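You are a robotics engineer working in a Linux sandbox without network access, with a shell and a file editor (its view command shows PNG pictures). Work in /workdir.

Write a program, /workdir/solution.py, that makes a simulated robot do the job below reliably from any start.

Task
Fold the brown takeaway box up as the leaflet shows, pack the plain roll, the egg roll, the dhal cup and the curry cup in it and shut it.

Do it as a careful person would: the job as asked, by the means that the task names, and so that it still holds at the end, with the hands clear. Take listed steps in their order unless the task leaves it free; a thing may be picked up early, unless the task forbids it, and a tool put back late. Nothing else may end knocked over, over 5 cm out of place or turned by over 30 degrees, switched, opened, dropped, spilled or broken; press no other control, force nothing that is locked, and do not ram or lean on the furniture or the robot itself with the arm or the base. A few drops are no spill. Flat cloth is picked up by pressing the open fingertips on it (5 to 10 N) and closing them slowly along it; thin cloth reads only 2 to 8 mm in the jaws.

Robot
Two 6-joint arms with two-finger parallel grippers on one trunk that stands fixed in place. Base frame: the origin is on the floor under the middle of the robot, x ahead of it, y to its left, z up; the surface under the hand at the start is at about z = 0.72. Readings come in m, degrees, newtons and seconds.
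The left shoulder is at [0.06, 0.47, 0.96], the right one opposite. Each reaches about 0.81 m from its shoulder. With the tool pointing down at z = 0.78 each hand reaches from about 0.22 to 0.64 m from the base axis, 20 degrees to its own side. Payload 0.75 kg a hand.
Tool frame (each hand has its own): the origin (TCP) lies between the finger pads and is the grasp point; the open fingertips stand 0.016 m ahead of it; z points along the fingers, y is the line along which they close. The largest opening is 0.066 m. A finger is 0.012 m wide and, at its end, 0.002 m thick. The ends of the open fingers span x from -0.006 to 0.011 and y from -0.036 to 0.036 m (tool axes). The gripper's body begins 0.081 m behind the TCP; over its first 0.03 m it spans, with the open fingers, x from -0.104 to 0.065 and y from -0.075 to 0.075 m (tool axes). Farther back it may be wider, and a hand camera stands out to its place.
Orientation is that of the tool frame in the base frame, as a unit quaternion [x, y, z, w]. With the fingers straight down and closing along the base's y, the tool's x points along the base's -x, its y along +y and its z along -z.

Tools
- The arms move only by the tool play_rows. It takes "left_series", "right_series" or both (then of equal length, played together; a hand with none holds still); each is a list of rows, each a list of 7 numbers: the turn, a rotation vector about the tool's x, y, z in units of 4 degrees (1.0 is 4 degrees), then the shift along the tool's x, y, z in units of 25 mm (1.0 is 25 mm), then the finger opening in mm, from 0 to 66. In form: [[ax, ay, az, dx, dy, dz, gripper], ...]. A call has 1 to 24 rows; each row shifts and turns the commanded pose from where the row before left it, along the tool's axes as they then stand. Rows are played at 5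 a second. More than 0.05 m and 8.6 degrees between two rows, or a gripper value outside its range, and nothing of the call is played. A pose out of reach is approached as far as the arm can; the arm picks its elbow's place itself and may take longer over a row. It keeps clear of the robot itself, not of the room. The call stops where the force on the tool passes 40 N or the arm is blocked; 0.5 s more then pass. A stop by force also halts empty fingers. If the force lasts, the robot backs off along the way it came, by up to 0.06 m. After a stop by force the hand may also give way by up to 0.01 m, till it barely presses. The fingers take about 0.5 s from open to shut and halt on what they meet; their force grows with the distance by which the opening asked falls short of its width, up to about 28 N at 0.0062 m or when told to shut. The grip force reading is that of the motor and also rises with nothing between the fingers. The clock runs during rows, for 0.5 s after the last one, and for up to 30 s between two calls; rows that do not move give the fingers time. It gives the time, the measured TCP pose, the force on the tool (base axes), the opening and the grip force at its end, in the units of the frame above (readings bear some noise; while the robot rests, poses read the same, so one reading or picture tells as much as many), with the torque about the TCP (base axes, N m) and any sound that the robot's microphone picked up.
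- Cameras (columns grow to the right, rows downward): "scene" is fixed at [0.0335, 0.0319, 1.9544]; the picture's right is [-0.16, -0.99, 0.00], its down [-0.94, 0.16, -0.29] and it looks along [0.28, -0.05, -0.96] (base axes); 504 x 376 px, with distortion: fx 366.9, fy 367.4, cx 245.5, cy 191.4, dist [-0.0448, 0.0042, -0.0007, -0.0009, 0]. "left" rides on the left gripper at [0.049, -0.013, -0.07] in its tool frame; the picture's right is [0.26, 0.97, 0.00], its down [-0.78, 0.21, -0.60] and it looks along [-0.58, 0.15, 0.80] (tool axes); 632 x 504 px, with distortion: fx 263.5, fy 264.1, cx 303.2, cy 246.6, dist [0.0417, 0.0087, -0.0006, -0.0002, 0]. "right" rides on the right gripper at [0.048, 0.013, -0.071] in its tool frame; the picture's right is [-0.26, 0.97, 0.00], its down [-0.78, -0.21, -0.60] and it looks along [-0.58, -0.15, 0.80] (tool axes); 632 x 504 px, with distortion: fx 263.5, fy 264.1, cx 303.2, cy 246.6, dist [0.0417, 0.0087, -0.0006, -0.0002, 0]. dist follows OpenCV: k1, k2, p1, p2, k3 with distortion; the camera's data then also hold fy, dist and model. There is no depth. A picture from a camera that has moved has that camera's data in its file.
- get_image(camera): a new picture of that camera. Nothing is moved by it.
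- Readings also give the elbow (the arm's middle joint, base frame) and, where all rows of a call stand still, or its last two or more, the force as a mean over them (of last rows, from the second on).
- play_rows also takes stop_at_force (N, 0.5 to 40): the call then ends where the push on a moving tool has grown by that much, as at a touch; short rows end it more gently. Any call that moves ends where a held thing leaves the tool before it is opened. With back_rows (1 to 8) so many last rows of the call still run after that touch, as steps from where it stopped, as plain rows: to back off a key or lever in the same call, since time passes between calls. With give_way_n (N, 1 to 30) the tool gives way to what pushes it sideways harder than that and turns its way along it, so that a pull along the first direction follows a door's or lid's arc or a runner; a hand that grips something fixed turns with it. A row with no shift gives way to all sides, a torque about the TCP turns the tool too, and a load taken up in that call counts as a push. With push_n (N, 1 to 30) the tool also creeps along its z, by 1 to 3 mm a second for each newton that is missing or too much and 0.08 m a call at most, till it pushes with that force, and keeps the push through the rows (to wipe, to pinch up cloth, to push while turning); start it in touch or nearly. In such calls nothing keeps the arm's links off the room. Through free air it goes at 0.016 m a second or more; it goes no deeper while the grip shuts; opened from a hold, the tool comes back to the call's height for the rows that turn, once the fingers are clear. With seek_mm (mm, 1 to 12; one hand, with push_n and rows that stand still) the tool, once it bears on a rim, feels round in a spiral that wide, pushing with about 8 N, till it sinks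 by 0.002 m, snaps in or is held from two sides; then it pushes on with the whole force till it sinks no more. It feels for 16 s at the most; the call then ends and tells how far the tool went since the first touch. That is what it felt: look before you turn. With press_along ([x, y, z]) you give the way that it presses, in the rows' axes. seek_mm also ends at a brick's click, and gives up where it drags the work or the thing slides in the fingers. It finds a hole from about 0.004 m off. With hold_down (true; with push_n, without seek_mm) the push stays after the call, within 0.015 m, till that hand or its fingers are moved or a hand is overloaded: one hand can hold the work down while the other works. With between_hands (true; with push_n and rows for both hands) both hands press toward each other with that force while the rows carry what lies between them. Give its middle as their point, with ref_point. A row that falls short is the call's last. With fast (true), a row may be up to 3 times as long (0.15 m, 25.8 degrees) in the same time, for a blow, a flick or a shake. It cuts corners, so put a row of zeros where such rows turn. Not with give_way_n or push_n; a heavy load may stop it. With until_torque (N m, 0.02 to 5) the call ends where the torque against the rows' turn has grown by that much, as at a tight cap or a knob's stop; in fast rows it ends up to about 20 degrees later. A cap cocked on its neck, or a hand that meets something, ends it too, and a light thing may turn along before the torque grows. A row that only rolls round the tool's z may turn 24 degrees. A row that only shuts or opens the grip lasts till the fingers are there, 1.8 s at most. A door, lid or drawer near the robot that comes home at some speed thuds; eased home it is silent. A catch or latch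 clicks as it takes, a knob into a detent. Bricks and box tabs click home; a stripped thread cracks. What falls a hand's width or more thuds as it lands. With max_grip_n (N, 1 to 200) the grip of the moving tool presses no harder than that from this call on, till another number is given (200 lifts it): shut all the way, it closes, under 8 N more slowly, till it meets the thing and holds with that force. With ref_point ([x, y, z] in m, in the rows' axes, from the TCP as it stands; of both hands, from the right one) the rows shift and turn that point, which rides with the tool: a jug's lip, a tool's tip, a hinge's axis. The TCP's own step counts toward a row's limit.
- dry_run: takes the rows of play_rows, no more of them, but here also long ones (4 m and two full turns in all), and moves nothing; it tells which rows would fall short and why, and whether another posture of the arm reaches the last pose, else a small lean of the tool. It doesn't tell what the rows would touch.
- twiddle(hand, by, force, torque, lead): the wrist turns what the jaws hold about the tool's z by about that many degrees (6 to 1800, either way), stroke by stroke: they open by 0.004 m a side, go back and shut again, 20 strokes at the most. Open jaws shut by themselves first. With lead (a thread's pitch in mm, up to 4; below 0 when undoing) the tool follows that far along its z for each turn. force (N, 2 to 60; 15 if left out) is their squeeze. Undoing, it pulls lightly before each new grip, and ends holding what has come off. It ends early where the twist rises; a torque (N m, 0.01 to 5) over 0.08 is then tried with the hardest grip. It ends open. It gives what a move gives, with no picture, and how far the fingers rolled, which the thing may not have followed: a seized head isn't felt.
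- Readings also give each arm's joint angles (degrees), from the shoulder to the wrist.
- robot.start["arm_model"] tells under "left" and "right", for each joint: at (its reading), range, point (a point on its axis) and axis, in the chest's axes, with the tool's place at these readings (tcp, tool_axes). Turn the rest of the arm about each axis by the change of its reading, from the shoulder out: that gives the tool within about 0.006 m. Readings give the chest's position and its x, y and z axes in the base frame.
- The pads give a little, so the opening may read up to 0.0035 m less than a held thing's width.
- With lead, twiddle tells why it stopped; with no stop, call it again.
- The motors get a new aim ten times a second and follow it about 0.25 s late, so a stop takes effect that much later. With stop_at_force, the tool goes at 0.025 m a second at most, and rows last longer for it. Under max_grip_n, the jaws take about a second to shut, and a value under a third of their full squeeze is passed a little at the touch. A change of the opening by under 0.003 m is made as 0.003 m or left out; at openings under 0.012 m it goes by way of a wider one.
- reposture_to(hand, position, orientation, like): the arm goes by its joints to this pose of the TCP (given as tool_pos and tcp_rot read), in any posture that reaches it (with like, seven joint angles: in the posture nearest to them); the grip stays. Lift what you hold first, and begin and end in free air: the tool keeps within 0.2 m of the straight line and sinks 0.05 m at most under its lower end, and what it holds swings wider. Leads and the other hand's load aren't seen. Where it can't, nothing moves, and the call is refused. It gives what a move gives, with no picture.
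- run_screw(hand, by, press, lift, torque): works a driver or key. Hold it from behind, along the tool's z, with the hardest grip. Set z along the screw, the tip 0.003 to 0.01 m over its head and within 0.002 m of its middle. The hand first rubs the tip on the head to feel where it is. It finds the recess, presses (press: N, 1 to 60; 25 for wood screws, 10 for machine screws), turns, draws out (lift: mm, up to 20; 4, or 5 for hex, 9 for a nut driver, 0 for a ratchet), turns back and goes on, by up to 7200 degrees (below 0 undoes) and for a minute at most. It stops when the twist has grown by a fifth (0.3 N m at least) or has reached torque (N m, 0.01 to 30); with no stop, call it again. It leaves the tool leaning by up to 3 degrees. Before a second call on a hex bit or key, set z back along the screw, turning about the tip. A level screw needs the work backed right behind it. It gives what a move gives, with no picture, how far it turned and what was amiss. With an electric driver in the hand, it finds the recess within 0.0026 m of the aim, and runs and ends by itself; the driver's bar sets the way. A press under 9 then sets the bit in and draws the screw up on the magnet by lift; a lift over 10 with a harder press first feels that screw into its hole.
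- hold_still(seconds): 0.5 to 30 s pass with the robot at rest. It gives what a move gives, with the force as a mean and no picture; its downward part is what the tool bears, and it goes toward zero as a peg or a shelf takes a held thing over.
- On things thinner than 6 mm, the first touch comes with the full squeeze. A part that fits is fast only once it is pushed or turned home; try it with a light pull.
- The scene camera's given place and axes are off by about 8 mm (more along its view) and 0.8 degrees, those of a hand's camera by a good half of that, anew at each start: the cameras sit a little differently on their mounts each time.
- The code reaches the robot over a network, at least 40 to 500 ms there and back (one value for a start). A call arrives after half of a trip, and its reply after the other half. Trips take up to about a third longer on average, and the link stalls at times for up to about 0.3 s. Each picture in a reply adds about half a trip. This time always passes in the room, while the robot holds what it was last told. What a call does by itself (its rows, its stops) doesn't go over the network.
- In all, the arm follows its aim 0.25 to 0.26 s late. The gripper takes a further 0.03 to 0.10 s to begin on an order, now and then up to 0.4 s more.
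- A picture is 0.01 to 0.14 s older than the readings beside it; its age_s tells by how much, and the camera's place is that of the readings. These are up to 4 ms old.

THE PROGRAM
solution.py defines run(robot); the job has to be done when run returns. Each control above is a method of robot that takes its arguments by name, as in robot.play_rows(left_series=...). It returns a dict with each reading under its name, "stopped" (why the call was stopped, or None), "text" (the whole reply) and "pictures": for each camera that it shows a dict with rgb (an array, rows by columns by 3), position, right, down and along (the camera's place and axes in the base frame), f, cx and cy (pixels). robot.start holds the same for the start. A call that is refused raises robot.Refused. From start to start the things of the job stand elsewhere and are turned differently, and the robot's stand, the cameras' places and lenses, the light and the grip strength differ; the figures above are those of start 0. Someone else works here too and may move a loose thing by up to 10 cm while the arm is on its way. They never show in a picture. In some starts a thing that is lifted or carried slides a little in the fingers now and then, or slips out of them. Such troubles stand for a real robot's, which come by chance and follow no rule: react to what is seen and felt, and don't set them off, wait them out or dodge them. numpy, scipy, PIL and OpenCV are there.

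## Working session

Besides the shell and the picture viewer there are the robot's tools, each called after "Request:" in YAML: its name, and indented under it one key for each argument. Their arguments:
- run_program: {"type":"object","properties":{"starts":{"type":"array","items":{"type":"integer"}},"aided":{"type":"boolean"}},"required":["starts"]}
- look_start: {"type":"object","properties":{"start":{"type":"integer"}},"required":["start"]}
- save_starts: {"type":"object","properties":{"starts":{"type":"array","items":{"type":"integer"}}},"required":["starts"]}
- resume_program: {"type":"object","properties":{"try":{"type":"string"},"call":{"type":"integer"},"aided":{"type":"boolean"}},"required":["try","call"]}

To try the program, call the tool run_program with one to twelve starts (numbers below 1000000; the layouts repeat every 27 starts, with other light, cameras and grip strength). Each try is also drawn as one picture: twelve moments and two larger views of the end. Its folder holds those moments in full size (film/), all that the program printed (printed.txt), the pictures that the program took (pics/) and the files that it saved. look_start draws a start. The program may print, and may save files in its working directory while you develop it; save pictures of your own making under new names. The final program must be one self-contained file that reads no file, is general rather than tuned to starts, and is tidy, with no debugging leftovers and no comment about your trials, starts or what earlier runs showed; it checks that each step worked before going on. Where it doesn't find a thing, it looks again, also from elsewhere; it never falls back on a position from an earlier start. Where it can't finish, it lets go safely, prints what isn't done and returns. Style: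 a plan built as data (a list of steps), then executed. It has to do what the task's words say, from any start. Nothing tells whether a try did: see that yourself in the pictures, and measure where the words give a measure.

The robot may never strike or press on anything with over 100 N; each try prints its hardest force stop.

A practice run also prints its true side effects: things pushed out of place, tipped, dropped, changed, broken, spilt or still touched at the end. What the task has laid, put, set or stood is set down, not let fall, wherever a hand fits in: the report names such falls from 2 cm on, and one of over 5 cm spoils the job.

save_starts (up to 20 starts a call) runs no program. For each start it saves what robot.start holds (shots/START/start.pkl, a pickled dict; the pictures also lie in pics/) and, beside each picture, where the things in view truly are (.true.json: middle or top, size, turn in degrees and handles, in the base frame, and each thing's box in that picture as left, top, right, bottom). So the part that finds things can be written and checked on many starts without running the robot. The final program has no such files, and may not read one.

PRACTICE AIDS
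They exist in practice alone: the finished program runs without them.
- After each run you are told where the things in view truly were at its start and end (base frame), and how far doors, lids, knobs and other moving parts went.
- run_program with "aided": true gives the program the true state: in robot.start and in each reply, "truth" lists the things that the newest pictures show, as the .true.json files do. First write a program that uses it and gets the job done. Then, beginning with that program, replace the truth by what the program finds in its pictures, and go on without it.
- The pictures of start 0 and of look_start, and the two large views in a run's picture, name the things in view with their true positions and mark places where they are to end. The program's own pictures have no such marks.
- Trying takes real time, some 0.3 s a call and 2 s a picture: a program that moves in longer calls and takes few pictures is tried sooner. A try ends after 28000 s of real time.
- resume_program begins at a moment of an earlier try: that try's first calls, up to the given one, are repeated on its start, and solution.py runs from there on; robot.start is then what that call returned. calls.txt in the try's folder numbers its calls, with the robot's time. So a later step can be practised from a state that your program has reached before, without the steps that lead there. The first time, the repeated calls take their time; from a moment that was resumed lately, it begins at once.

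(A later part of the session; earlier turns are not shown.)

```bash
cd /workdir; cat src/a_base.py src/b_kin.py src/c_blank.py
```

```text
import re

import cv2
import numpy as np
from scipy.spatial.transform import Rotation

HANDS = ("left", "right")
UP = np.array([0.0, 0.0, 1.0])


# ---------------------------------------------------------------- frames

def unit(v):
    v = np.asarray(v, float)
    return v / np.linalg.norm(v, axis=-1, keepdims=True)


def rotation(vector):
    return cv2.Rodrigues(np.asarray(vector, float))[0]


def turn(axis, degrees):
    return rotation(unit(axis) * np.radians(degrees))


def turn_vector(R):
    return Rotation.from_matrix(R).as_rotvec()


def frame(R=None, p=(0, 0, 0)):
    T = np.eye(4)
    if R is not None:
        T[:3, :3] = R
    T[:3, 3] = p
    return T


def inverse(T):
    return frame(T[:3, :3].T, -T[:3, :3].T @ T[:3, 3])


def apply(T, points):
    return np.asarray(points, float) @ T[:3, :3].T + T[:3, 3]


def about(point, axis, degrees):
    """The motion that turns about a line."""
    R = turn(axis, degrees)
    return frame(R, np.asarray(point, float) - R @ np.asarray(point, float))


def nudge(six):
    """A small motion from a shift and a rotation vector."""
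    return frame(rotation(six[3:6]), six[:3])


def gap(A, B):
    """Shift and rotation vector from frame A to frame B, in A's axes."""
    D = inverse(A) @ B
    return np.r_[D[:3, 3], turn_vector(D[:3, :3])]


def on_table(x, y, yaw, z=0.0):
    return frame(turn(UP, yaw), (x, y, z))


def yaw_of(T):
    return float(np.degrees(np.arctan2(T[1, 0], T[0, 0])))


# ---------------------------------------------------------------- pictures

class Picture:
    def __init__(self, data):
        self.rgb = np.asarray(data["rgb"])[:, :, :3].astype(np.float32)
        self.height, self.width = self.rgb.shape[:2]
        self.f = np.array([data["f"], data.get("fy", data["f"])], float)
        self.centre = np.array([data["cx"], data["cy"]], float)
        self.dist = np.asarray(data.get("dist", np.zeros(5)), float)
        u, _, vt = np.linalg.svd(np.c_[data["right"], data["down"], data["along"]])
        self.pose = frame(u @ vt, data["position"])
        soft = cv2.GaussianBlur(self.rgb, (0, 0), 0.8)
        self.grey = soft.mean(axis=2)
        self.warmth = (soft[..., 0] - soft[..., 2]) / (soft[..., 0] + soft[..., 2] + 40)

    def project(self, points):
        """Pixels of points that are given in the camera's frame."""
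        depth = np.maximum(points[..., 2], 1e-3)
        x, y = np.clip(points[..., 0] / depth, -3, 3), np.clip(points[..., 1] / depth, -3, 3)
        k1, k2, p1, p2 = self.dist[:4]
        r2 = x * x + y * y
        s = 1 + k1 * r2 + k2 * r2 * r2
        return np.stack([x * s + 2 * p1 * x * y + p2 * (r2 + 2 * x * x),
                         y * s + p1 * (r2 + 2 * y * y) + 2 * p2 * x * y], -1) * self.f + self.centre

    def rays(self, pixels):
        """Directions, in the camera's frame, in which pixels look."""
        K = np.array([[self.f[0], 0, self.centre[0]], [0, self.f[1], self.centre[1]], [0, 0, 1]])
        flat = cv2.undistortPoints(np.asarray(pixels, float).reshape(-1, 1, 2), K, self.dist)[:, 0]
        return np.c_[flat, np.ones(len(flat))]

    def inside(self, pixels, margin=2):
        return ((pixels[..., 0] > margin) & (pixels[..., 0] < self.width - 1 - margin)
                & (pixels[..., 1] > margin) & (pixels[..., 1] < self.height - 1 - margin))


def sample(image, pixels):
    pixels = np.asarray(pixels, np.float32)
    flat = pixels.reshape(-1, pixels.shape[-2], 2)
    values = cv2.remap(image, flat[..., 0], flat[..., 1], cv2.INTER_LINEAR, borderMode=cv2.BORDER_REPLICATE)
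    return values.reshape(pixels.shape[:-1] + image.shape[2:])


def peak(scores, steps):
    """Place and height of the highest score of each row, between the samples."""
    rows = np.arange(len(scores))
    k = np.clip(scores.argmax(axis=1), 1, scores.shape[1] - 2)
    a, b, c = scores[rows, k - 1], scores[rows, k], scores[rows, k + 1]
    shift = np.clip(0.5 * (a - c) / np.minimum(a - 2 * b + c, -1e-9), -1, 1)
    return steps[k] + shift * (steps[1] - steps[0]), b


# ---------------------------------------------------------------- the arms' geometry

SHOULDERS = {"left": np.array([0.06, 0.47, 0.96]), "right": np.array([0.06, -0.47, 0.96])}
UPPER_ARM, FOREARM, HAND_LENGTH = np.array([0.06, 0.0, 0.3]), 0.3, 0.2
JOINT_RANGES = np.radians([[-175, 175], [-104, 70], [2, 178], [-175, 175], [10, 126], [-175, 175]])  # the wrist stays bent
HAND_TO_TOOL = np.array([[0.0, 0, 1], [0, 1, 0], [-1, 0, 0]])
X_AXIS, Y_AXIS = np.eye(3)[:2]


def joints_of(reading, hand):
    """The six joint angles in radians, counted alike for both arms."""
    q = np.radians(np.delete(reading[hand + "_joint angles"], 2))
    return q * ([-1, 1, 1, -1, 1, -1] if hand == "left" else 1)


def links(hand, q):
    """The tool's frame, and a point and the direction of each joint's axis."""
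    steps = [(SHOULDERS[hand], UP, q[0]), (np.zeros(3), Y_AXIS, q[1]), (UPPER_ARM, Y_AXIS, q[2] - np.pi / 2),
             (FOREARM * X_AXIS, X_AXIS, q[3]), (np.zeros(3), Y_AXIS, q[4]), (np.zeros(3), X_AXIS, q[5])]
    R, p, points, axes = np.eye(3), np.zeros(3), [], []
    for offset, axis, angle in steps:
        p = p + R @ offset
        points.append(p)
        axes.append(R @ axis)
        R = R @ rotation(axis * angle)
    return frame(R @ HAND_TO_TOOL, p + R[:, 0] * HAND_LENGTH), np.array(points), np.array(axes)


def jacobian(hand, q):
    T, points, axes = links(hand, q)
    return np.vstack([np.cross(axes, T[:3, 3] - points).T, axes.T])


def solve_joints(hand, T, near):
    """The joint angles for a tool frame that lie nearest to those given, or None beyond the reach."""
    wrist = T[:3, 3] - HAND_LENGTH * T[:3, 2] - SHOULDERS[hand]
    out, upper = np.hypot(wrist[0], wrist[1]), np.linalg.norm(UPPER_ARM)
    span = np.hypot(out, wrist[2])
    if not 0.05 < span < upper + FOREARM - 1e-4:
        return None
    at_shoulder = np.arccos((upper ** 2 + span ** 2 - FOREARM ** 2) / (2 * upper * span))
    at_elbow = np.arccos((upper ** 2 + FOREARM ** 2 - span ** 2) / (2 * upper * FOREARM))
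    lean = np.arctan2(UPPER_ARM[0], UPPER_ARM[2])
    swing = np.arctan2(wrist[1], wrist[0])
    shoulder = np.pi / 2 - np.arctan2(wrist[2], out) - at_shoulder - lean
    elbow = np.pi - at_elbow + lean
    W = (rotation(UP * swing) @ rotation(Y_AXIS * (shoulder + elbow - np.pi / 2))).T @ T[:3, :3] @ HAND_TO_TOOL.T
    q = np.array([swing, shoulder, elbow, np.arctan2(W[1, 0], -W[2, 0]),
                  np.arccos(np.clip(W[0, 0], -1, 1)), np.arctan2(W[0, 1], W[0, 2])])
    return near + (q - near + np.pi) % (2 * np.pi) - np.pi


def joint_room(q):
    """Degrees left to the nearest joint limit."""
    if q is None:
        return -180.0
    return float(np.degrees(np.minimum(q - JOINT_RANGES[:, 0], JOINT_RANGES[:, 1] - q).min()))


def tool_axes(along, across):
    """The tool's axes from the direction of the fingers and, roughly, that of its y."""
    z = unit(along)
    y = unit(np.asarray(across, float) - z * (z @ across))
    return np.c_[np.cross(y, z), y, z]


# ---------------------------------------------------------------- the box

# The box's frame lies in the middle of its floor, halfway through the card: x toward the right side,
# y toward the lid, z up. Outlines are those of the flat blank, in mm, anticlockwise, each beginning
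# with its crease.
CARD = 0.003
HALF_WIDTH, HALF_DEPTH, WALL = 0.0965, 0.0815, 0.0533


def mirrored(outline):
    return [(-x, y) for x, y in outline[1::-1] + outline[:1:-1]]


SIDE = [(96.5, 81.5), (96.5, -81.5), (100, -78.2), (148, -78.2), (149.8, -78.2), (149.8, 78.2), (148, 78.2), (100, 78.2)]
FRONT_EAR = [(148, -78.2), (99.7, -78.2), (99.7, -137), (138, -137), (148, -119)]
BACK_EAR = [(99.7, 78.2), (148, 78.2), (148, 119), (138, 137), (99.7, 137)]
WING = [(92, 280), (92, 141), (106, 146), (116, 153.5), (124, 163), (131, 175), (137, 189), (137, 263)]
PANELS = {
    "floor": (None, [(-96.5, -81.5), (96.5, -81.5), (96.5, 81.5), (-96.5, 81.5)]),
    "right side": ("floor", SIDE),
    "left side": ("floor", mirrored(SIDE)),
    "right front ear": ("right side", FRONT_EAR),
    "left front ear": ("left side", mirrored(FRONT_EAR)),
    "right back ear": ("right side", BACK_EAR),
    "left back ear": ("left side", mirrored(BACK_EAR)),
    "front wall": ("floor", [(98, -81.5), (-98, -81.5), (-98, -134.8), (98, -134.8)]),
    "wall top": ("front wall", [(94, -134.8), (-94, -134.8), (-94, -141.5), (94, -141.5)]),
    "inner wall": ("wall top", [(94, -141.5), (-94, -141.5), (-92, -191.5), (-70, -191.5), (-69, -194), (-37, -194),
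                                (-36, -191.5), (36, -191.5), (37, -194), (69, -194), (70, -191.5), (92, -191.5)]),
    "back wall": ("floor", [(-98, 81.5), (98, 81.5), (98, 134.8), (-98, 134.8)]),
    "lid": ("back wall", [(-92, 134.8), (92, 134.8), (92, 287.6), (-92, 287.6)]),
    "right lid wing": ("lid", WING),
    "left lid wing": ("lid", mirrored(WING)),
    "lid flap": ("lid", [(-87, 287.6), (87, 287.6), (75, 332), (-75, 332)]),
}
OUTLINES = {name: np.c_[np.array(outline) / 1000, np.zeros(len(outline))] for name, (_, outline) in PANELS.items()}
CREASES = list(PANELS)[1:]
SLOTS = [np.array([(x0, -72.8, 0), (x1, -72.8, 0), (x1, -77.2, 0), (x0, -77.2, 0)]) / 1000
         for x0, x1 in ((34.7, 71.3), (-71.3, -34.7))]


def crease(name):
    """A point of a panel's crease and the axis about which it folds up, on the flat blank."""
    a, b = OUTLINES[name][:2]
    return (a + b) / 2, unit(b - a)


def panel_frames(angles):
    """For each panel, the motion from the flat blank to where it is at these fold angles."""
    frames = {"floor": np.eye(4)}
    for name in CREASES:
        frames[name] = frames[PANELS[name][0]] @ about(*crease(name), angles.get(name, 0.0))
    return frames
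```

```bash
cd /workdir; cat src/d_track.py src/e_world.py
```

```text
# ---------------------------------------------------------------- the fingers in a hand's own picture

TIP = np.array([0.0038, 0.0, 0.016])  # middle of the fingertips' ends in the tool's frame
MOUNT_DOUBT = np.r_[0.003, 0.003, 0.0055, np.radians([0.3, 0.3, 0.3])]


def finger_edges(opening):
    """Points on the fingers' outline as their own camera sees it, and the outline's direction there."""
    points, ways = [], []
    for side in (-1, 1):
        corners = np.array([(-0.0168, 0.004, -0.03), (-0.0012, -0.0001, 0.016), (0.0088, -0.0001, 0.016),
                            (0.0088, 0.0014, 0.016), (0.0137, 0.0117, -0.008)])
        corners[:, 1] = side * (corners[:, 1] + opening / 2)
        for a, b, shares in ((0, 1, np.linspace(0.05, 0.95, 14)), (1, 2, np.linspace(0.2, 0.8, 6)),
                             (3, 4, np.linspace(0.1, 0.95, 10))):
            points += [corners[a] + (corners[b] - corners[a]) * share for share in shares]
            ways += [unit(corners[b] - corners[a]) * side] * len(shares)
    return np.array(points), np.array(ways)


def find_mount(picture, mount, opening):
    """The camera's true frame on the tool, from the open fingers, and the misfit in pixels."""
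    points, ways = finger_edges(opening)
    six = np.zeros(6)

    def pixels(six, points=points):
        return picture.project(apply(inverse(mount @ nudge(six)), points))

    for reach in (40, 25, 10, 4, 3):
        at = pixels(six)
        across = unit(pixels(six, points + ways * 1e-4) - at)[:, ::-1] * (1, -1)
        steps = np.arange(-reach, reach + 0.1, 0.5)
        shade = sample(np.minimum(picture.grey, 100) if reach > 5 else picture.grey,
                       at[:, None] + across[:, None] * steps[:, None])
        offset, strength = peak(np.gradient(shade, axis=1), steps)
        found = at + across * offset[:, None]
        for _ in range(3):
            miss = ((pixels(six) - found) * across).sum(axis=1)
            J = np.stack([((pixels(six + step) - pixels(six)) * across).sum(axis=1) / 1e-6
                          for step in np.eye(6) * 1e-6], axis=1)
            weight = (strength > 3) / (1 + (5 * miss / reach) ** 2) / (0.75 if reach < 5 else 12)
            six = six - np.linalg.solve(J.T @ (J * weight[:, None]) + np.diag(MOUNT_DOUBT ** -2),
                                        J.T @ (weight * miss) + six / MOUNT_DOUBT ** 2)
    return mount @ nudge(six), float(np.mean(np.minimum(np.abs(miss), 3)))


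# ---------------------------------------------------------------- the box in a picture

def edge_samples(spacing=0.005):
    """Points along the blank's free edges: panel, place, direction of the edge and the way out of the card."""
    names = list(PANELS)
    rows = []
    for index, name in enumerate(names):
        loops = [OUTLINES[name]] + (SLOTS if name == "floor" else [])
        for loop in loops:
            for a, b in zip(loop, np.roll(loop, -1, axis=0)):
                length = np.linalg.norm(b - a)
                if length < 0.008:
                    continue
                way = (b - a) / length
                count = int(round(length / spacing))
                for share in (np.arange(count) + 0.5) / count:
                    rows.append([index, *(a + (b - a) * share), *way, way[1], -way[0], 0.0])
    rows = np.array(rows)
    beyond = rows[:, 1:3] + rows[:, 7:9] * 0.004
    free = ~np.any([covers(name, beyond) for name in names], axis=0)
    return rows[free, 0].astype(int), rows[free, 1:4], rows[free, 4:7], rows[free, 7:10]


def covers(name, points):
    """Which points of the flat blank lie on this panel."""
    def within(loop):
        a, b = loop[:, None, :2], np.roll(loop, -1, axis=0)[:, None, :2]
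        spans = (a[..., 1] > points[:, 1]) != (b[..., 1] > points[:, 1])
        rise = np.where(b[..., 1] == a[..., 1], 1, b[..., 1] - a[..., 1])
        cross = a[..., 0] + (points[:, 1] - a[..., 1]) * (b[..., 0] - a[..., 0]) / rise
        return (spans & (points[:, 0] < cross)).sum(axis=0) % 2 == 1
    on = within(OUTLINES[name])
    return on & ~within(SLOTS[0]) & ~within(SLOTS[1]) if name == "floor" else on


def first_hit(frames, eye, rays):
    """For rays from the eye, in the box's frame: how many of their lengths away the card is, and which panel."""
    depth, which = np.full(len(rays), np.inf), np.full(len(rays), -1)
    for index, name in enumerate(PANELS):
        back = inverse(frames[name])
        origin, ways = apply(back, eye), rays @ back[:3, :3].T
        t = -origin[2] / np.where(np.abs(ways[:, 2]) < 1e-9, 1e-9, ways[:, 2])
        hit = (t > 0) & (t < depth) & covers(name, origin[:2] + ways[:, :2] * t[:, None])
        depth[hit], which[hit] = t[hit], index
    return depth, which


EDGE_PANEL, EDGE_POINT, EDGE_WAY, EDGE_OUT = edge_samples()


# ---------------------------------------------------------------- what is believed about the arms and the box

TABLE = 0.72
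OFFSETS = {"left": slice(0, 6), "right": slice(6, 12), "scene": slice(12, 18)}
BOX, FOLDS, UNKNOWNS = slice(18, 24), slice(24, 24 + len(CREASES)), 24 + len(CREASES)
HANGS_ON = np.zeros((len(PANELS), len(CREASES)))
for _k, _name in enumerate(CREASES):
    HANGS_ON[_k + 1] = HANGS_ON[list(PANELS).index(PANELS[_name][0])]
    HANGS_ON[_k + 1, _k] = 1


class Belief:
    """A Kalman filter over the joints' true offsets, the scene camera's, the box's place and its fold angles."""

    def __init__(self):
        self.x = np.zeros(UNKNOWNS)
        joints = np.radians([2.0, 1.0, 1.0, 3.5, 2.5, 3.0])
        self.P = np.diag(np.r_[joints, joints, 0.006, 0.006, 0.01, np.radians([0.7] * 3),
                               0.02, 0.02, 0.001, 0.002, 0.002, 0.1, [0.002] * len(CREASES)] ** 2)
        self.mounts = {}

    def box(self, x=None):
        six = (self.x if x is None else x)[BOX]
        return frame(rotation(UP * six[5]) @ rotation([six[3], six[4], 0]), six[:3] + UP * (TABLE + CARD / 2))

    def angles(self, x=None):
        return dict(zip(CREASES, np.degrees((self.x if x is None else x)[FOLDS])))

    def forget(self, index, value, doubt):
        self.P[index, :] = self.P[:, index] = 0
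        self.x[index], self.P[index, index] = value, doubt ** 2

    def place_box(self, T, shift=0.01, degrees=3.0):
        for k, value, doubt in ((0, T[0, 3], shift), (1, T[1, 3], shift), (5, np.radians(yaw_of(T)), np.radians(degrees))):
            self.forget(BOX.start + k, value, doubt)

    def unsettle(self, shift=0.005, degrees=2.0):
        for k, doubt in ((0, shift), (1, shift), (5, np.radians(degrees))):
            self.P[BOX.start + k, BOX.start + k] += doubt ** 2

    def loosen(self, hand):
        """The offsets of an arm change a little with its posture."""
        self.P[OFFSETS[hand], OFFSETS[hand]] += np.diag(np.radians([0.1, 0.15, 0.15, 0.15, 0.15, 0.15]) ** 2)

    def expect(self, name, degrees, doubt=10.0):
        self.forget(FOLDS.start + CREASES.index(name), np.radians(degrees), np.radians(doubt))

    def tool(self, hand, q, x=None):
        return links(hand, q + (self.x if x is None else x)[OFFSETS[hand]])[0]

    def eye(self, camera, picture, q, x=None):
        x = self.x if x is None else x
        if camera == "scene":
            return picture.pose @ nudge(x[OFFSETS[camera]])
        return self.tool(camera, q, x) @ self.mounts[camera]

    def feel(self, hand, q, local, height, doubt=0.0008):
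        """Takes in that a point of the tool rests at a known height."""
        def level(x):
            return apply(self.tool(hand, q, x), local)[2]

        J = np.array([(level(self.x + step) - level(self.x)) / 1e-6 for step in np.eye(UNKNOWNS) * 1e-6])
        gain = self.P @ J / (J @ self.P @ J + doubt ** 2)
        self.x, self.P = self.x + gain * (height - level(self.x)), self.P - np.outer(gain, J @ self.P)

    def see_box(self, camera, picture, q=None, reaches=(30, 20, 10, 5, 3, 3), show=None):
        """Fits the box's outline to a picture. Returns the share of the outline that matches."""
        jitter = np.r_[[0.0007] * 3, [0.002] * 3] * (0.1 if camera == "scene" else 1)
        prior = np.zeros((UNKNOWNS + 6, UNKNOWNS + 6))
        prior[:UNKNOWNS, :UNKNOWNS] = np.linalg.inv(self.P)
        prior[UNKNOWNS:, UNKNOWNS:] = np.diag(jitter ** -2.0)
        x0 = np.r_[self.x, np.zeros(6)]
        x = x0.copy()
        rigid = np.r_[OFFSETS[camera], BOX, UNKNOWNS:UNKNOWNS + 6]
        dark = cv2.dilate((cv2.blur(picture.grey, (5, 5)) < 50).astype(np.uint8), np.ones((7, 7), np.uint8)).astype(np.float32)
        blurred = cv2.GaussianBlur(picture.warmth, (0, 0), 1.5)

        def view(x):
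            return inverse(self.eye(camera, picture, q, x) @ nudge(x[UNKNOWNS:])) @ self.box(x)

        def posed(x):
            frames = panel_frames(self.angles(x))
            return frames, np.array([frames[name] for name in PANELS])[EDGE_PANEL]

        for reach in reaches:
            V, (frames, F) = view(x), posed(x)
            eye = inverse(V)[:3, 3]
            way, out = (np.einsum("nij,nj->ni", F[:, :3, :3], v) for v in (EDGE_WAY, EDGE_OUT))
            middle = np.einsum("nij,nj->ni", F[:, :3, :3], EDGE_POINT) + F[:, :3, 3]
            aside = unit(np.cross(way, middle - eye))
            aside *= np.sign((aside * out).sum(axis=1))[:, None]
            flat = EDGE_POINT + UP * (np.sign((F[:, :3, 2] * aside).sum(axis=1)) * CARD / 2)[:, None]
            points = np.einsum("nij,nj->ni", F[:, :3, :3], flat) + F[:, :3, 3]
            at = picture.project(apply(V, points))
            across = unit(picture.project(apply(V, points + way * 1e-4)) - at + 1e-12)[:, ::-1] * (1, -1)
            across *= np.sign(((picture.project(apply(V, points + aside * 1e-4)) - at) * across).sum(axis=1))[:, None]
            distance = np.linalg.norm(points - eye, axis=1)
            use = (apply(V, points)[:, 2] > 0.03) & picture.inside(at, 4)
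            use &= first_hit(frames, eye, points + aside * (distance * 0.006)[:, None] - eye)[1] < 0
            use &= (EDGE_PANEL != 0) | (reach < 6)
            steps = np.arange(-reach, reach + 0.1, 0.5)
            line = at[:, None] + across[:, None] * steps[:, None]
            hidden = sample(dark, line) > 0.01
            score = -np.gradient(sample(blurred if reach > 6 else picture.warmth, line), axis=1)
            offset, strength = peak(score * ~hidden * picture.inside(line) * np.exp(-0.5 * (steps / reach) ** 2), steps)
            use &= ~hidden[:, len(steps) // 2]
            expected = int(use.sum())
            use &= strength > 0.004
            if use.sum() < 10:
                return 0.0
            found, across, flat, panel = (at + across * offset[:, None])[use], across[use], flat[use], EDGE_PANEL[use]
            for _ in range(3):
                V, (frames, F) = view(x), posed(x)
                points = np.einsum("nij,nj->ni", F[use, :3, :3], flat) + F[use, :3, 3]
                seen = apply(V, points)
                at = picture.project(seen)
                miss = ((at - found) * across).sum(axis=1)
                slope = np.stack([((picture.project(seen + step) - at) * across).sum(axis=1) / 1e-6
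                                  for step in np.eye(3) * 1e-6], axis=1)
                J = np.zeros((len(miss), len(x)))
                for k in rigid:
                    J[:, k] = ((apply(view(x + 1e-6 * (np.arange(len(x)) == k)), points) - seen) * slope).sum(axis=1) / 1e-6
                for k, name in enumerate(CREASES):
                    pivot, axis = crease(name)
                    swing = np.cross(frames[name][:3, :3] @ axis, points - apply(frames[name], pivot))
                    J[:, FOLDS.start + k] = (swing @ V[:3, :3].T * slope).sum(axis=1) * HANGS_ON[panel, k]
                scale = max(0.6, reach / 5)
                weight = 1 / (1 + (miss / scale) ** 2) / scale ** 2 / 4
                H = J.T @ (J * weight[:, None]) + prior
                x = x - np.linalg.solve(H, J.T @ (weight * miss) + prior @ (x - x0))
        if show:
            im = cv2.resize(picture.rgb[:, :, ::-1].astype(np.uint8), None, fx=2, fy=2, interpolation=cv2.INTER_CUBIC)
            for a, e in zip(at, miss):
                cv2.circle(im, tuple(np.round(a * 2 + .5).astype(int)), 2, (0, 200, 0) if abs(e) < 1 else (0, 0, 255), -1)
            cv2.imwrite(show, im)
        self.x, self.P = x[:UNKNOWNS], np.linalg.inv(H)[:UNKNOWNS, :UNKNOWNS]
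        self.last_jitter = x[UNKNOWNS:]
        return float((np.abs(miss) < 1.2).sum() / expected)
```

```bash
cd /workdir; cat src/f_rig.py
```

```text
# ---------------------------------------------------------------- moving and looking

FRICTION = np.radians([0.35, 0.75, 0.43, 0.18, 0.18, 0.34])  # how far each joint trails its command
STIFFNESS = np.array([90.0, 300.0, 220.0, 30.0, 75.0, 15.0])  # N m per radian
OPEN = 0.066


class Trouble(Exception):
    """A step did not go as it should."""


class Stopped(Trouble):
    """The robot ended a move by itself."""


def line(A, B, step=0.03, degrees=7.0):
    """Frames from A (left out) to B."""
    six = gap(A, B)
    count = int(max(np.linalg.norm(six[:3]) / step, np.degrees(np.linalg.norm(six[3:])) / degrees)) + 1
    return [A @ nudge(six * (k + 1) / count) for k in range(count)]


def row_of(why):
    """The row in which a call was stopped."""
    found = re.search(r"row (\d+)", why)
    return int(found.group(1)) if found else 24


def tip_at(R, point, local=TIP):
    """The tool's frame with these axes that puts a point of the tool on the given one."""
    return frame(R, np.asarray(point, float) - R @ local)


def raised(T, height):
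    return frame(p=UP * height) @ T


class Rig:
    """The robot, moved by where its tools truly are to be."""

    def __init__(self, robot):
        self.robot, self.reading, self.belief = robot, robot.start, Belief()
        self.opening = {hand: robot.start[hand + "_width"] for hand in HANDS}
        self.aim, self.sent, self.heading, self.sag = {}, {}, {}, {}
        for hand in HANDS:
            self.take_stock(hand)

    def take_stock(self, hand):
        self.aim[hand], self.heading[hand], self.sag[hand] = self.joints(hand), np.zeros(6), np.radians([0, 0.4, -0.3, 0, 0, 0])
        self.sent[hand] = links(hand, self.joints(hand))[0]

    def joints(self, hand):
        return joints_of(self.reading, hand)

    def width(self, hand):
        return self.reading[hand + "_width"]

    def force(self, hand):
        return np.array(self.reading[hand + "_force"])

    def tool(self, hand):
        return self.belief.tool(hand, self.joints(hand))

    def aimed(self, hand):
        return self.belief.tool(hand, self.aim[hand])

    def solve(self, hand, poses, near=None):
        """Joint readings along these true poses, or None where one is out of reach."""
        offset = self.belief.x[OFFSETS[hand]]
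        path = [self.aim[hand] if near is None else near]
        for T in poses:
            q = solve_joints(hand, T, path[-1] + offset)
            if q is None or joint_room(q - offset) < 1.5:
                return None
            path.append(q - offset)
        return path[1:]

    def play(self, hand, poses, opening=None, force=(0, 0, 0), at=TIP, **options):
        """Moves through true poses, one a row, bearing on the point `at` of the tool with the force."""
        path = self.solve(hand, poses)
        if path is None:
            raise Trouble(f"the {hand} hand does not reach there")
        forces = np.broadcast_to(force, (len(poses), 3))
        wrenches = [np.r_[F, np.cross(T[:3, :3] @ at, F)] for T, F in zip(poses, forces)]
        self.follow(hand, path, opening, wrenches, **options)

    def follow(self, hand, path, opening=None, wrenches=None, carrying=False, **options):
        openings = np.broadcast_to(self.opening[hand] if opening is None else opening, len(path))
        stations, last, heading = [], self.aim[hand], self.heading[hand]
        for k, q in enumerate(path):
            heading, last = np.clip(heading + (q - last) / np.radians(0.1), -1, 1), q
            give = 0 if wrenches is None else jacobian(hand, q).T @ wrenches[k] / STIFFNESS
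            stations.append((q, heading, links(hand, q - self.sag[hand] + FRICTION * heading + give)[0], openings[k]))
        slips = 0
        while stations:
            rows, owners, sent = [], [], self.sent[hand]
            for k, (_, _, target, width) in enumerate(stations):
                poses = line(sent, target, 0.048, 8.4)
                if rows and len(rows) + len(poses) > 24:
                    break
                for T in poses:
                    six, sent = gap(sent, T), T
                    rows.append([*map(float, np.r_[np.degrees(six[3:]) / 4, six[:3] / 0.025, np.clip(width, 0, OPEN) * 1000])])
                    owners.append(k)
            self.reading = self.robot.play_rows(**{hand + "_series": rows}, **options)
            why = self.reading["stopped"] or "".join(re.findall(r"out of reach.*", self.reading["text"]))
            if why:
                self.take_stock(hand)
                slips += 1
                if carrying or slips > 4 or "left the tool" not in why:
                    self.opening[hand] = stations[owners[min(row_of(why), len(owners)) - 1]][3]
                    raise Stopped(f"the {hand} hand was stopped: {why}")
                stations = stations[owners[min(row_of(why), len(owners)) - 1]:]
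            else:
                self.aim[hand], self.heading[hand], self.sent[hand], self.opening[hand] = stations[owners[-1]]
                stations = stations[owners[-1] + 1:]

    def trim(self, hand):
        """Learns from a move through free air how far the joints come to rest off their aim."""
        error = 0.75 * np.clip(self.joints(hand) - self.aim[hand], -0.02, 0.02)
        self.aim[hand], self.sag[hand] = self.aim[hand] + error, self.sag[hand] + error

    def go(self, hand, T, opening=None, step=0.03, degrees=7.0, **options):
        self.play(hand, line(self.aimed(hand), T, step, degrees), opening, **options)

    def grip(self, hand, opening, rows=3, **options):
        self.play(hand, [self.aimed(hand)] * rows, opening, **options)

    def wait(self, seconds):
        self.reading = self.robot.hold_still(seconds=seconds)

    def swing(self, hand, q, opening=None):
        """Goes by the joints."""
        count = int(np.abs(q - self.aim[hand]).max() / np.radians(6.5)) + 1
        self.follow(hand, list(np.linspace(self.aim[hand], q, count + 1)[1:]), opening)

    def posture(self, hand, poses):
        """The joints at the first of these poses from which all are reached with most room, and that room."""
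        best = (None, -1.0)
        for roll in (-2.0, 2.0):
            path = self.solve(hand, poses, np.array([0, 0, np.pi / 2, 0, np.pi / 2, roll]))
            if path is not None and np.abs(np.diff(path, axis=0)).max(initial=0) < 1.2:
                best = max(best, (path[0], min(map(joint_room, path))), key=lambda option: option[1])
        return best

    def choose(self, hand, options, poses):
        """Of options in falling order of liking, the first whose poses leave the joints good room, else the roomiest."""
        best = (None, 0.0)
        for option in options:
            room = self.posture(hand, poses(option))[1]
            if room > 10:
                return option
            best = max(best, (option, room), key=lambda pair: pair[1])
        if best[0] is None:
            raise Trouble(f"the {hand} hand does not reach there")
        return best[0]

    def travel(self, hand, T, opening=None, clear=0.13, **options):
        """Goes up, over and down to a pose; the fingertips pass this high over the table."""
        def above(T):
            return raised(T, max(0.0, TABLE + clear - apply(T, TIP)[2]))

        q, _ = self.posture(hand, [above(T), T])
        if q is None:
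            raise Trouble(f"the {hand} hand does not reach there")
        up = self.solve(hand, line(self.aimed(hand), above(self.aimed(hand))))
        start = up[-1] if up else self.aim[hand]
        count = int(np.abs(q - start).max() / np.radians(6.5)) + 1
        over = self.solve(hand, [above(self.belief.tool(hand, p)) for p in np.linspace(start, q, count + 1)[1:]], start)
        over = over or list(np.linspace(start, q, count + 1)[1:])
        path = (up or []) + over + self.solve(hand, line(above(T), T), q)
        openings = np.full(len(path), self.opening[hand] if opening is None else opening)
        openings[:len(up or [])] = self.opening[hand]
        self.follow(hand, path, openings, **options)
        self.trim(hand)
        self.belief.loosen(hand)

    def picture(self, camera):
        return Picture(self.robot.get_image(camera=camera)["pictures"][camera])

    def look(self, camera):
        """Takes a picture and fits the box to it."""
        return self.belief.see_box(camera, self.picture(camera), None if camera == "scene" else self.joints(camera))

    def find_mounts(self):
        for hand in HANDS:
            picture = Picture(self.robot.start["pictures"][hand])
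            nominal = inverse(links(hand, self.joints(hand))[0]) @ picture.pose
            self.belief.mounts[hand] = find_mount(picture, nominal, self.width(hand))[0]
```

```bash
cd /workdir; cat src/g_folds.py src/h_lid.py
```

```text
# ---------------------------------------------------------------- folding with one hand

# One finger holds the blank down beside a crease while the other draws the flap toward it.
HAND = "left"
SPLAY = 0.087  # the fingers' inner faces part by this much for each length toward the palm
KEPT, LOST = 0.62, 9.0  # a crease that was held at an angle comes to rest at KEPT * (angle - LOST)
PRESS = 26.0
DOUBLE_WALL = (WALL, 0.0067, 0.05)  # widths of the front wall, the wall top and the inner wall
FLAPS = {"right side": (WALL, 0.0), "left side": (WALL, 0.0), "right lid wing": (0.045, 0.015),
         "left lid wing": (0.045, -0.015), "lid flap": (0.0444, 0.0)}


def hinge(rig, name):
    """A crease's frame: x out over the flat flap, y along the crease, z up from the panel that bears it."""
    point, axis = crease(name)
    bearer = panel_frames(rig.belief.angles())[PANELS[name][0]]
    return rig.belief.box() @ bearer @ frame(np.c_[np.cross(UP, axis), -axis, UP], point)


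def finger(side, opening):
    """A fingertip in the tool's frame."""
    return TIP + Y_AXIS * side * opening / 2


class Straddle:
    """The hand astride a flap's crease. Places are those of the inner fingertip, leans are inward."""

    def __init__(self, rig, name):
        self.rig, self.name = rig, name
        self.locate()

        def poses(option):
            self.pitch, self.side = option
            return [self.pose(0, 0, 0.08, OPEN)] + [self.pose(lean, 0, 0, OPEN) for lean in range(0, 61, 5)]

        self.pitch, self.side = rig.choose(HAND, [(pitch, side) for pitch in (0, 10, -10, 20, -20) for side in (1, -1)], poses)

    def locate(self):
        self.G = hinge(self.rig, self.name) @ frame(p=Y_AXIS * FLAPS[self.name][1])

    def tip(self, opening):
        """The lowest point of the inner fingertip."""
        return finger(-self.side, opening) - X_AXIS * 0.005 * np.sign(self.pitch) * self.side

    def pose(self, lean, x, height, opening):
        axes = turn(-Y_AXIS, lean) @ turn(X_AXIS, self.pitch) @ tool_axes(-UP, self.side * X_AXIS)
        return self.G @ tip_at(axes, (x, 0, CARD / 2 + height), self.tip(opening))

    def land(self, lean, x, opening):
        rig = self.rig
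        down = [self.pose(lean, x, height, opening) for height in (0.018, 0.012, 0.009, 0.005, 0.002, 0.0005, 0, 0, 0)]
        rig.play(HAND, line(rig.aimed(HAND), down[0], 0.014) + down[1:3], opening)
        rig.trim(HAND)
        rig.play(HAND, down[3:], opening, np.outer([0, 0, 0, 6, 15, 15], -UP), self.tip(0.052))
        lever = np.linalg.norm((rig.tool(HAND)[:3, 3] - SHOULDERS[HAND])[:2])
        self.surplus = rig.force(HAND)[2] - 17 + np.interp(lever, [0.26, 0.38], [4, 0])  # friction reads more near the shoulder
        self.touch = rig.joints(HAND), self.tip(rig.width(HAND))

    def work(self, stations, asked=None, press=PRESS, pull=0.0, **options):
        """Goes through (lean, place, opening) with the inner fingertip pressed down and pulled inward."""
        poses = [self.pose(lean, x, 0, opening) for lean, x, opening in stations]
        openings = [opening for _, _, opening in stations]
        self.rig.play(HAND, poses, openings if asked is None else asked, np.multiply.outer(np.subtract(press, self.surplus), -UP) - pull * self.G[:3, 0],
                      self.tip(min(openings[-1], 0.052)), **options)

    def leave(self, lean, x, opening, height=0.06):
        T = self.pose(lean, x, 0.002, opening)
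        self.rig.play(HAND, [T] + line(T, self.pose(0, x, height, opening), 0.014), opening)
        self.rig.belief.feel(HAND, *self.touch, TABLE + CARD)


def stroke(hand, lean):
    """Lifts a flat flap by its edge, held between the crease and the outer finger."""
    rig, name = hand.rig, hand.name
    span = underside(name, flap_angle(rig, name))[-1, 0]
    opening = min(OPEN, span + 0.013)
    inside = 0.35 * (opening - span)
    hand.land(-2, -inside, opening); DBG(hand, name, 'press')
    hand.work([(-2.5, -inside, span + inside)] * 6, [opening] + [span - 0.01] * 5, pull=3, max_grip_n=13); DBG(hand, name, 'closed')
    held = rig.width(HAND)
    x = span - held
    leans = np.linspace(0, lean, int(lean / 4.5) + 2)
    leans = np.r_[leans, [lean] * 4]
    hand.work([(t, x, held) for t in leans], span - 0.013, np.interp(leans, [15, 40], [28, 22]), pull=7); DBG(hand, name, lean)
    back = max(0.0, 0.6 * lean - 10)
    leans = np.linspace(lean, back, int((lean - back) / 7) + 2)[1:]
    hand.work([(t, x, held) for t in leans] + [(back, x, OPEN)] * 2, [span - 0.013] * len(leans) + [OPEN] * 2, 24, pull=7); DBG(hand, name, 'back')
    hand.leave(back, x - 0.002, OPEN)


def flap_angle(rig, name):
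    return rig.belief.angles()[name]


def section(widths, angles, offset=0.0):
    """Points (out, up) along panels that hang one on another, that far under their middle; up counts from the blank's top."""
    points, start = [], np.array([0.0, -CARD / 2])
    for width, a in zip(widths, np.radians(np.cumsum(angles))):
        way = np.array([np.cos(a), np.sin(a)])
        points += [start + way * s + offset * np.array([way[1], -way[0]]) for s in np.linspace(0, width, 30)]
        start = start + way * width
    return np.array(points)


def underside(name, angle):
    return section([FLAPS[name][0]], [angle], CARD / 2)


def jaw_opening(points, lean, inside):
    """The opening at which the outer finger meets these points, the inner one standing that far inside the crease."""
    t, points = np.radians(lean), points + (inside, 0)
    across, up = points @ (np.cos(t), np.sin(t)), points @ (-np.sin(t), np.cos(t))
    return float(np.max((across - SPLAY * up)[up >= min(0, up.max())]))


def draw(hand, angle, dwell):
    """Draws a raised flap over toward the inner finger and holds it there a while."""
    rig, name = hand.rig, hand.name
    width = FLAPS[name][0]
    start = flap_angle(rig, name)
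    free = OPEN - 0.004 - underside(name, start)[-1, 0]
    inside, lean = (min(free, 0.85 * width), 42) if angle > 130 else (0.005, angle - 88)
    opening = min(OPEN, jaw_opening(underside(name, start), 0, inside) + 0.009)
    hand.land(0, -inside, opening); DBG(hand, name, 'press')
    angles = np.linspace(start, angle, 14)
    leans = np.interp(angles, [max(start, 60), 125 if angle > 130 else angle], [0, lean])
    stations = [(t, -inside, max(jaw_opening(underside(name, a), t, inside), CARD)) for a, t in zip(angles, leans)]
    stations += stations[-1:] * 2
    press = 23 if angle > 130 else np.interp(np.r_[angles, angle, angle], [50, 100], [23, 14])
    hand.work(stations, [max(g - 0.002, 0) for _, _, g in stations], press, max_grip_n=22); DBG(hand, name, angle)
    rig.wait(dwell); DBG(hand, name, 'held')
    back = [(t, -inside, jaw_opening(underside(name, a), t, inside) + 0.004)
            for a, t in zip(np.linspace(angle, KEPT * (angle - LOST) - 8, 8), np.linspace(lean, 0, 8))]
    back = [(t, x, min(max(g, 0.008), OPEN)) for t, x, g in back]
    hand.work(back, press=np.linspace(18, 8, 8)); DBG(hand, name, 'back')
    hand.leave(*back[-1], 0.075)


# An ear stands upright beside its side: x along the ear as it lies in line, y inward, z up.
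def corner(rig, name):
    x = HALF_WIDTH * (1 if name.startswith("right") else -1)
    y = 0.0782 * (1 if "back" in name else -1)
    return rig.belief.box(), np.array([x, y, CARD / 2]), np.sign(y) * Y_AXIS, -np.sign(x) * X_AXIS


def ear_stations(rig, name, angle, side):
    """Poses and openings that draw an ear round to the angle."""
    box, origin, along, inward = corner(rig, name)
    start = rig.belief.angles()[name]

    def ear(a):
        a = np.radians(a)
        return along * np.cos(a) + inward * np.sin(a), along * np.sin(a) - inward * np.cos(a)

    way, outer = ear(angle)
    far = np.interp(angle, [130, 150], [0.042, 0.049])
    pin = origin + far * way - 0.002 * outer
    poses, openings = [], []
    for a in np.linspace(start, angle, 12):
        way, outer = ear(a)
        reach = origin + np.interp(a, [start, angle], [0.028, far]) * way + 0.002 * outer - pin
        across = unit(reach)
        slant = np.arccos(np.clip(across @ outer, -1, 1))
        openings.append(np.linalg.norm(reach) + max(0.005 * np.tan(slant), 0.019 * np.tan(slant) - 0.004) - 0.001)
        poses.append(lambda opening, height=0.0, across=across: box @ tip_at(
            turn(np.cross(across, UP), 2.5) @ tool_axes(-UP, side * across), pin + UP * height, finger(-side, opening)))
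    return poses, np.minimum(openings, OPEN)


def draw_ear(rig, name, angle, dwell):
    def merit(side):
        poses, openings = ear_stations(rig, name, angle, side)
        q, room = rig.posture(HAND, [poses[0](OPEN, 0.08)] + [pose(g) for pose, g in zip(poses, openings)])
        last, (box, origin, _, _) = poses[-1](0), corner(rig, name)
        slim = last[:3, 0] @ (last[:3, 3] - apply(box, origin)) < 0
        return -1 if q is None else min(room, 25) + 3 + 30 * slim

    side = max((1, -1), key=merit)
    rig.travel(HAND, ear_stations(rig, name, angle, side)[0][0](OPEN, 0.075), OPEN, 0.085)
    LOOK(rig)
    poses, openings = ear_stations(rig, name, angle, side)
    rig.play(HAND, [poses[0](OPEN, height) for height in (0.06, 0.045, 0.03, 0.018, 0.01, 0.005, 0.002)], OPEN)
    path = [poses[0](OPEN)] * 2 + [pose(g) for pose, g in zip(poses, openings)]
    rig.play(HAND, path + path[-1:], np.r_[OPEN, OPEN, openings[:-1], 0, 0], -16 * UP, finger(-side, 0.02), max_grip_n=12)
    say(rig, HAND, name)
    rig.wait(dwell); say(rig, HAND, 'held')
    back = [(poses[k], min(openings[k] + 0.008, OPEN)) for k in range(10, 4, -1)]
    rig.play(HAND, [pose(g) for pose, g in back], [g for _, g in back], np.outer(np.linspace(12, 4, 6), -UP))
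    pose, g = back[-1]
    rig.play(HAND, [pose(g, height) for height in (0.003, 0.012, 0.03, 0.055, 0.08)], g)
    LOOK(rig)


def tilt_box(rig, degrees=76.0, pitch=15.0):
    """Takes the box by a back ear and tips it forward, so that the table bends the front wall's crease."""
    name = "left back ear"

    def grasp(height):
        ear = rig.belief.box() @ panel_frames(rig.belief.angles())[name]
        along = turn(ear[:3, 2], pitch) @ ear[:3, 0]
        axes = tool_axes(along, ear[:3, 2])
        axes = axes if axes[:, 0] @ ear[:3, 1] < 0 else axes @ turn(UP, 180)
        return frame(p=-along * height) @ tip_at(axes, apply(ear, (-0.1015, 0.0782 + 0.038, 0)))

    print('along', grasp(0)[:3, 2], 'x', grasp(0)[:3, 0])
    rig.travel(HAND, grasp(0.075), 0.03, 0.085)
    LOOK(rig)
    rig.play(HAND, line(rig.aimed(HAND), grasp(0.055), 0.01) + [grasp(height) for height in (0.04, 0.025, 0.015)], 0.03)
    rig.trim(HAND)
    rig.play(HAND, [grasp(0.005)] + [grasp(0.0)] * 5, [0.03] * 2 + [0] * 4, max_grip_n=200); say(rig, HAND, 'grasped')
    box, start = rig.belief.box(), grasp(0.0)
    pivot, axis = apply(box, (0, -HALF_DEPTH, -CARD / 2)), box[:3, 0]

    def tipped(a):
        return about(pivot, axis, a) @ start

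    for part in np.array_split(np.arange(0, degrees + 1, 4), 5):
        rig.play(HAND, [tipped(a) for a in part], 0); say(rig, HAND, part[-1])
    rig.wait(10); say(rig, HAND, 'held')
    back = np.arange(part[-1], -1, -4)
    rig.play(HAND, [tipped(a) for a in back] + [start] * 3, [0] * len(back) + [0.03] * 3); say(rig, HAND, 'back')
    rig.play(HAND, [grasp(height) for height in (0.01, 0.025, 0.045, 0.065, 0.085)], 0.03)
    LOOK(rig)


class Chain:
    """The hand at the front wall, the wall top and the inner wall. Points are (out, up) from the wall's crease."""

    def __init__(self, rig, shift=0.0):
        self.rig, self.G = rig, hinge(rig, "front wall") @ frame(p=Y_AXIS * shift)

    def angles(self):
        return np.array([self.rig.belief.angles()[name] for name in ("front wall", "wall top", "inner wall")])

    @staticmethod
    def point(angles, back, outward=0.0):
        """The point that far from the free edge and that far outward of the card's middle."""
        turns = np.radians(np.cumsum(angles))
        lengths = np.clip(sum(DOUBLE_WALL) - back - np.r_[0, np.cumsum(DOUBLE_WALL)[:2]], 0, DOUBLE_WALL)
        a = turns[np.flatnonzero(lengths)[-1]]
        return np.array([lengths @ np.cos(turns) + outward * np.sin(a), lengths @ np.sin(turns) - outward * np.cos(a)])

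    def pose(self, lean, point, which, opening):
        """The inner (1), the outer (-1) or both (0) fingertips at a point."""
        axes = turn(-Y_AXIS, lean) @ tool_axes(-UP, -X_AXIS)
        return self.G @ tip_at(axes, (point[0], 0, point[1]), finger(which, opening))

    def work(self, stations, asked=None, force=(0, 0), **options):
        force = np.broadcast_to(force, (len(stations), 2)) @ self.G[:3, [0, 2]].T
        self.rig.play(HAND, [self.pose(*station) for station in stations],
                      [station[3] for station in stations] if asked is None else asked, force, **options)


def back_off(lean, point, length):
    return point + length * np.array([-np.sin(np.radians(lean)), np.cos(np.radians(lean))])


def pointing(way, elevation):
    """Tool axes that point along a level way and this steeply down, with the camera underneath."""
    return tool_axes(way * np.cos(np.radians(elevation)) - UP * np.sin(np.radians(elevation)), np.cross(UP, way))


def roll_over(rig):
    """The right hand sweeps the front panels up and over the ears; the left pins the floor, then squeezes them home."""
    depth, line_x = 0.019, -0.055

    def sweeper(angles, outward=0.005, axes=None):
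        hand = Chain(rig, line_x)
        u, z = hand.point(angles, depth, outward)
        return tip_at(chosen if axes is None else axes, apply(hand.G, (u, 0, z)))

    start = Chain(rig).angles()
    ways = [turn(UP, slant) @ rig.belief.box()[:3, 1] for slant in (0, -15, 15, -30, 30)]
    chosen = rig.choose("right", [pointing(way, elevation) for elevation in (45, 50, 40, 55, 35) for way in ways],
                        lambda axes: [sweeper(start, 0.02, axes) @ frame(p=-UP * 0.06)] + [sweeper(angles, 0.005, axes) for angles in (start, (90, 0, 0), (90, 50, 0), (90, 90, 25))])
    print('chosen', chosen[:, 2])
    ready = sweeper(start, 0.02)
    view = tip_at(pointing(unit(chosen[:, 2] * (1, 1, 0)), 70), ready[:3, 3] + UP * 0.09 - rig.belief.box()[:3, 1] * 0.06)
    pin = Chain(rig, line_x)
    rig.travel(HAND, pin.pose(20, (-0.09, 0.08), 0, 0), 0, 0.1)
    LOOK(rig)
    rig.travel("right", view, 0, 0.15)
    peek(rig, "right")
    rig.go("right", raised(ready, 0.04) @ frame(p=-UP * 0.05))
    rig.trim("right")
    peek(rig, "right")
    pin = Chain(rig, line_x)
    pin.work([(20, (-0.09, CARD / 2 + height), 0, 0) for height in (0.06, 0.04, 0.025, 0.012, 0.006, 0.002, 0, 0, 0)],
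             force=np.outer([0] * 6 + [0.4, 1, 1], (0, -PRESS))); CH(pin, 'pinned')
    ready = sweeper(start, 0.02)
    rig.go("right", ready @ frame(p=-UP * 0.04))
    rig.go("right", ready, step=0.012)
    rig.trim("right"); CR(pin, 'ready')

    def sweep(path, normal, along=0.0):
        a = np.radians(np.sum(path, axis=1))
        force = (np.c_[-np.sin(a), np.cos(a)] * np.c_[normal * np.ones(len(a))] + np.c_[np.cos(a), np.sin(a)] * along) @ pin.G[:3, [0, 2]].T
        rig.play("right", [sweeper(angles) for angles in path], 0, force); CR(pin, str(path[-1]))

    sweep(np.linspace(start, (90, 0, 0), 12), 4)
    sweep(np.linspace((90, 0, 0), (90, 45, 0), 8), 8)
    sweep(np.linspace((90, 50, 0), (90, 90, 6), 9), 6, 2)
    pin.work([(20, (-0.09, height), 0, 0) for height in (0.002, 0.004, 0.02, 0.045, 0.07)]); CH(pin, 'unpinned'); CR(pin, 'holding')
    hand = Chain(rig, 0.03)

    def spot(slope):
        top = np.interp(slope, [0, 90], [64, 80])
        return hand.point((90, top, 90 + slope - top), 0.026, CARD / 2)

    rig.go(HAND, hand.pose(42, spot(8) + (-0.012, 0.03), 1, 0.03), 0.03)
    hand.work([(42, spot(8) + (0, height), 1, 0.03) for height in (0.02, 0.012)])
    rig.trim(HAND)
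    hand.work([(42, spot(8) + (0, height), 1, 0.03) for height in (0.006, 0.002, 0, 0, 0)],
              force=np.outer([0, 0, 0.5, 1, 1], (-1, -6))); CH(hand, 'taken')
    rig.go("right", raised(rig.aimed("right"), 0.015) @ frame(p=-UP * 0.02), step=0.008)
    rig.go("right", raised(rig.aimed("right"), 0.06) @ frame(p=-UP * 0.13)); CR(hand, 'right away')
    hand.work([(t, spot(10), 1, 0.056) for t in np.linspace(42, -4, 10)], force=(-1.5, -9)); CH(hand, 'righted')

    def astride(*stations):
        return [(lean, (0.001, height / 1000), -1, opening / 1000) for opening, height, lean in stations]

    hand.work([(-3, (-0.04, 0.046), 1, 0.053), (-2, (-0.044, 0.042), 1, 0.05)] + astride((47, 37, 0), (44, 31, 0), (41, 25, 2), (38, 21, 4)),
              force=(0, -5), max_grip_n=200); CH(hand, 'down')
    hand.work(astride((34.5, 18, 5), (31, 16, 6), (29, 14, 6), (29, 12, 6), (29, 10, 6)), force=(0, -2)); CH(hand, 'deep')
    hand.work(astride((25, 10, 6), (21, 10, 5), (18, 10, 4), (14, 10, 2), (11, 10, 0), (9, 10, -1)), [0.024, 0.018, 0.012, 0, 0, 0]); CH(hand, 'squeezed')
    hand.work(astride((9, 9, 2), (9, 7, 5), (9, 4, 5), (9, 3, 5)), 0, force=np.outer([4, 12, 22, 22], (0, -1))); CH(hand, 'pressed')
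    hand.work(astride((9, 6, 2), (9, 8, 0), (9, 8, 0)), [0, 0.03, 0.03]); CH(hand, 'open')
    hand.work([(0, (-0.0033, height), 0, 0.04) for height in (0.02, 0.04, 0.06, 0.08, 0.1)])
    LOOK(rig)


def tilt_back(rig, degrees=84.0):
    """Takes the box by its front wall and tips it backward, so that the table bends the back wall's crease."""
    def grasp(side, height=0.0):
        return rig.belief.box() @ tip_at(tool_axes(-UP, side * Y_AXIS), (0, -0.0782, 0.014 + height))

    def tipped(side, a):
        box, start = rig.belief.box(), grasp(side)
        lead = about(apply(start, TIP), -box[:3, 0], min(a, 4))
        return about(apply(box, (0, HALF_DEPTH, -CARD / 2)), -box[:3, 0], a) @ lead @ start

    side = rig.choose(HAND, (1, -1), lambda side: [grasp(side, 0.07)] + [tipped(side, a) for a in np.arange(0, degrees + 1, 7)])
    rig.travel(HAND, grasp(side, 0.07), 0.035, 0.09)
    LOOK(rig)
    rig.play(HAND, line(rig.aimed(HAND), grasp(side, 0.05), 0.01) + [grasp(side, height) for height in (0.035, 0.02, 0.01)], 0.035)
    rig.trim(HAND)
    rig.play(HAND, [grasp(side)] * 5, [0.035] + [0] * 4, max_grip_n=200); say(rig, HAND, 'grasped')
    for part in np.array_split(np.arange(0, degrees + 1, 4), 4):
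        rig.play(HAND, [tipped(side, a) for a in part], 0); say(rig, HAND, part[-1])
    rig.wait(8); say(rig, HAND, 'held')
    back = np.arange(part[-1], -1, -4)
    rig.play(HAND, [tipped(side, a) for a in back] + [grasp(side)] * 3, [0] * len(back) + [0.03] * 3); say(rig, HAND, 'back')
    rig.play(HAND, [grasp(side, height) for height in (0.01, 0.025, 0.045, 0.065, 0.085)], 0.03)
    LOOK(rig)
```

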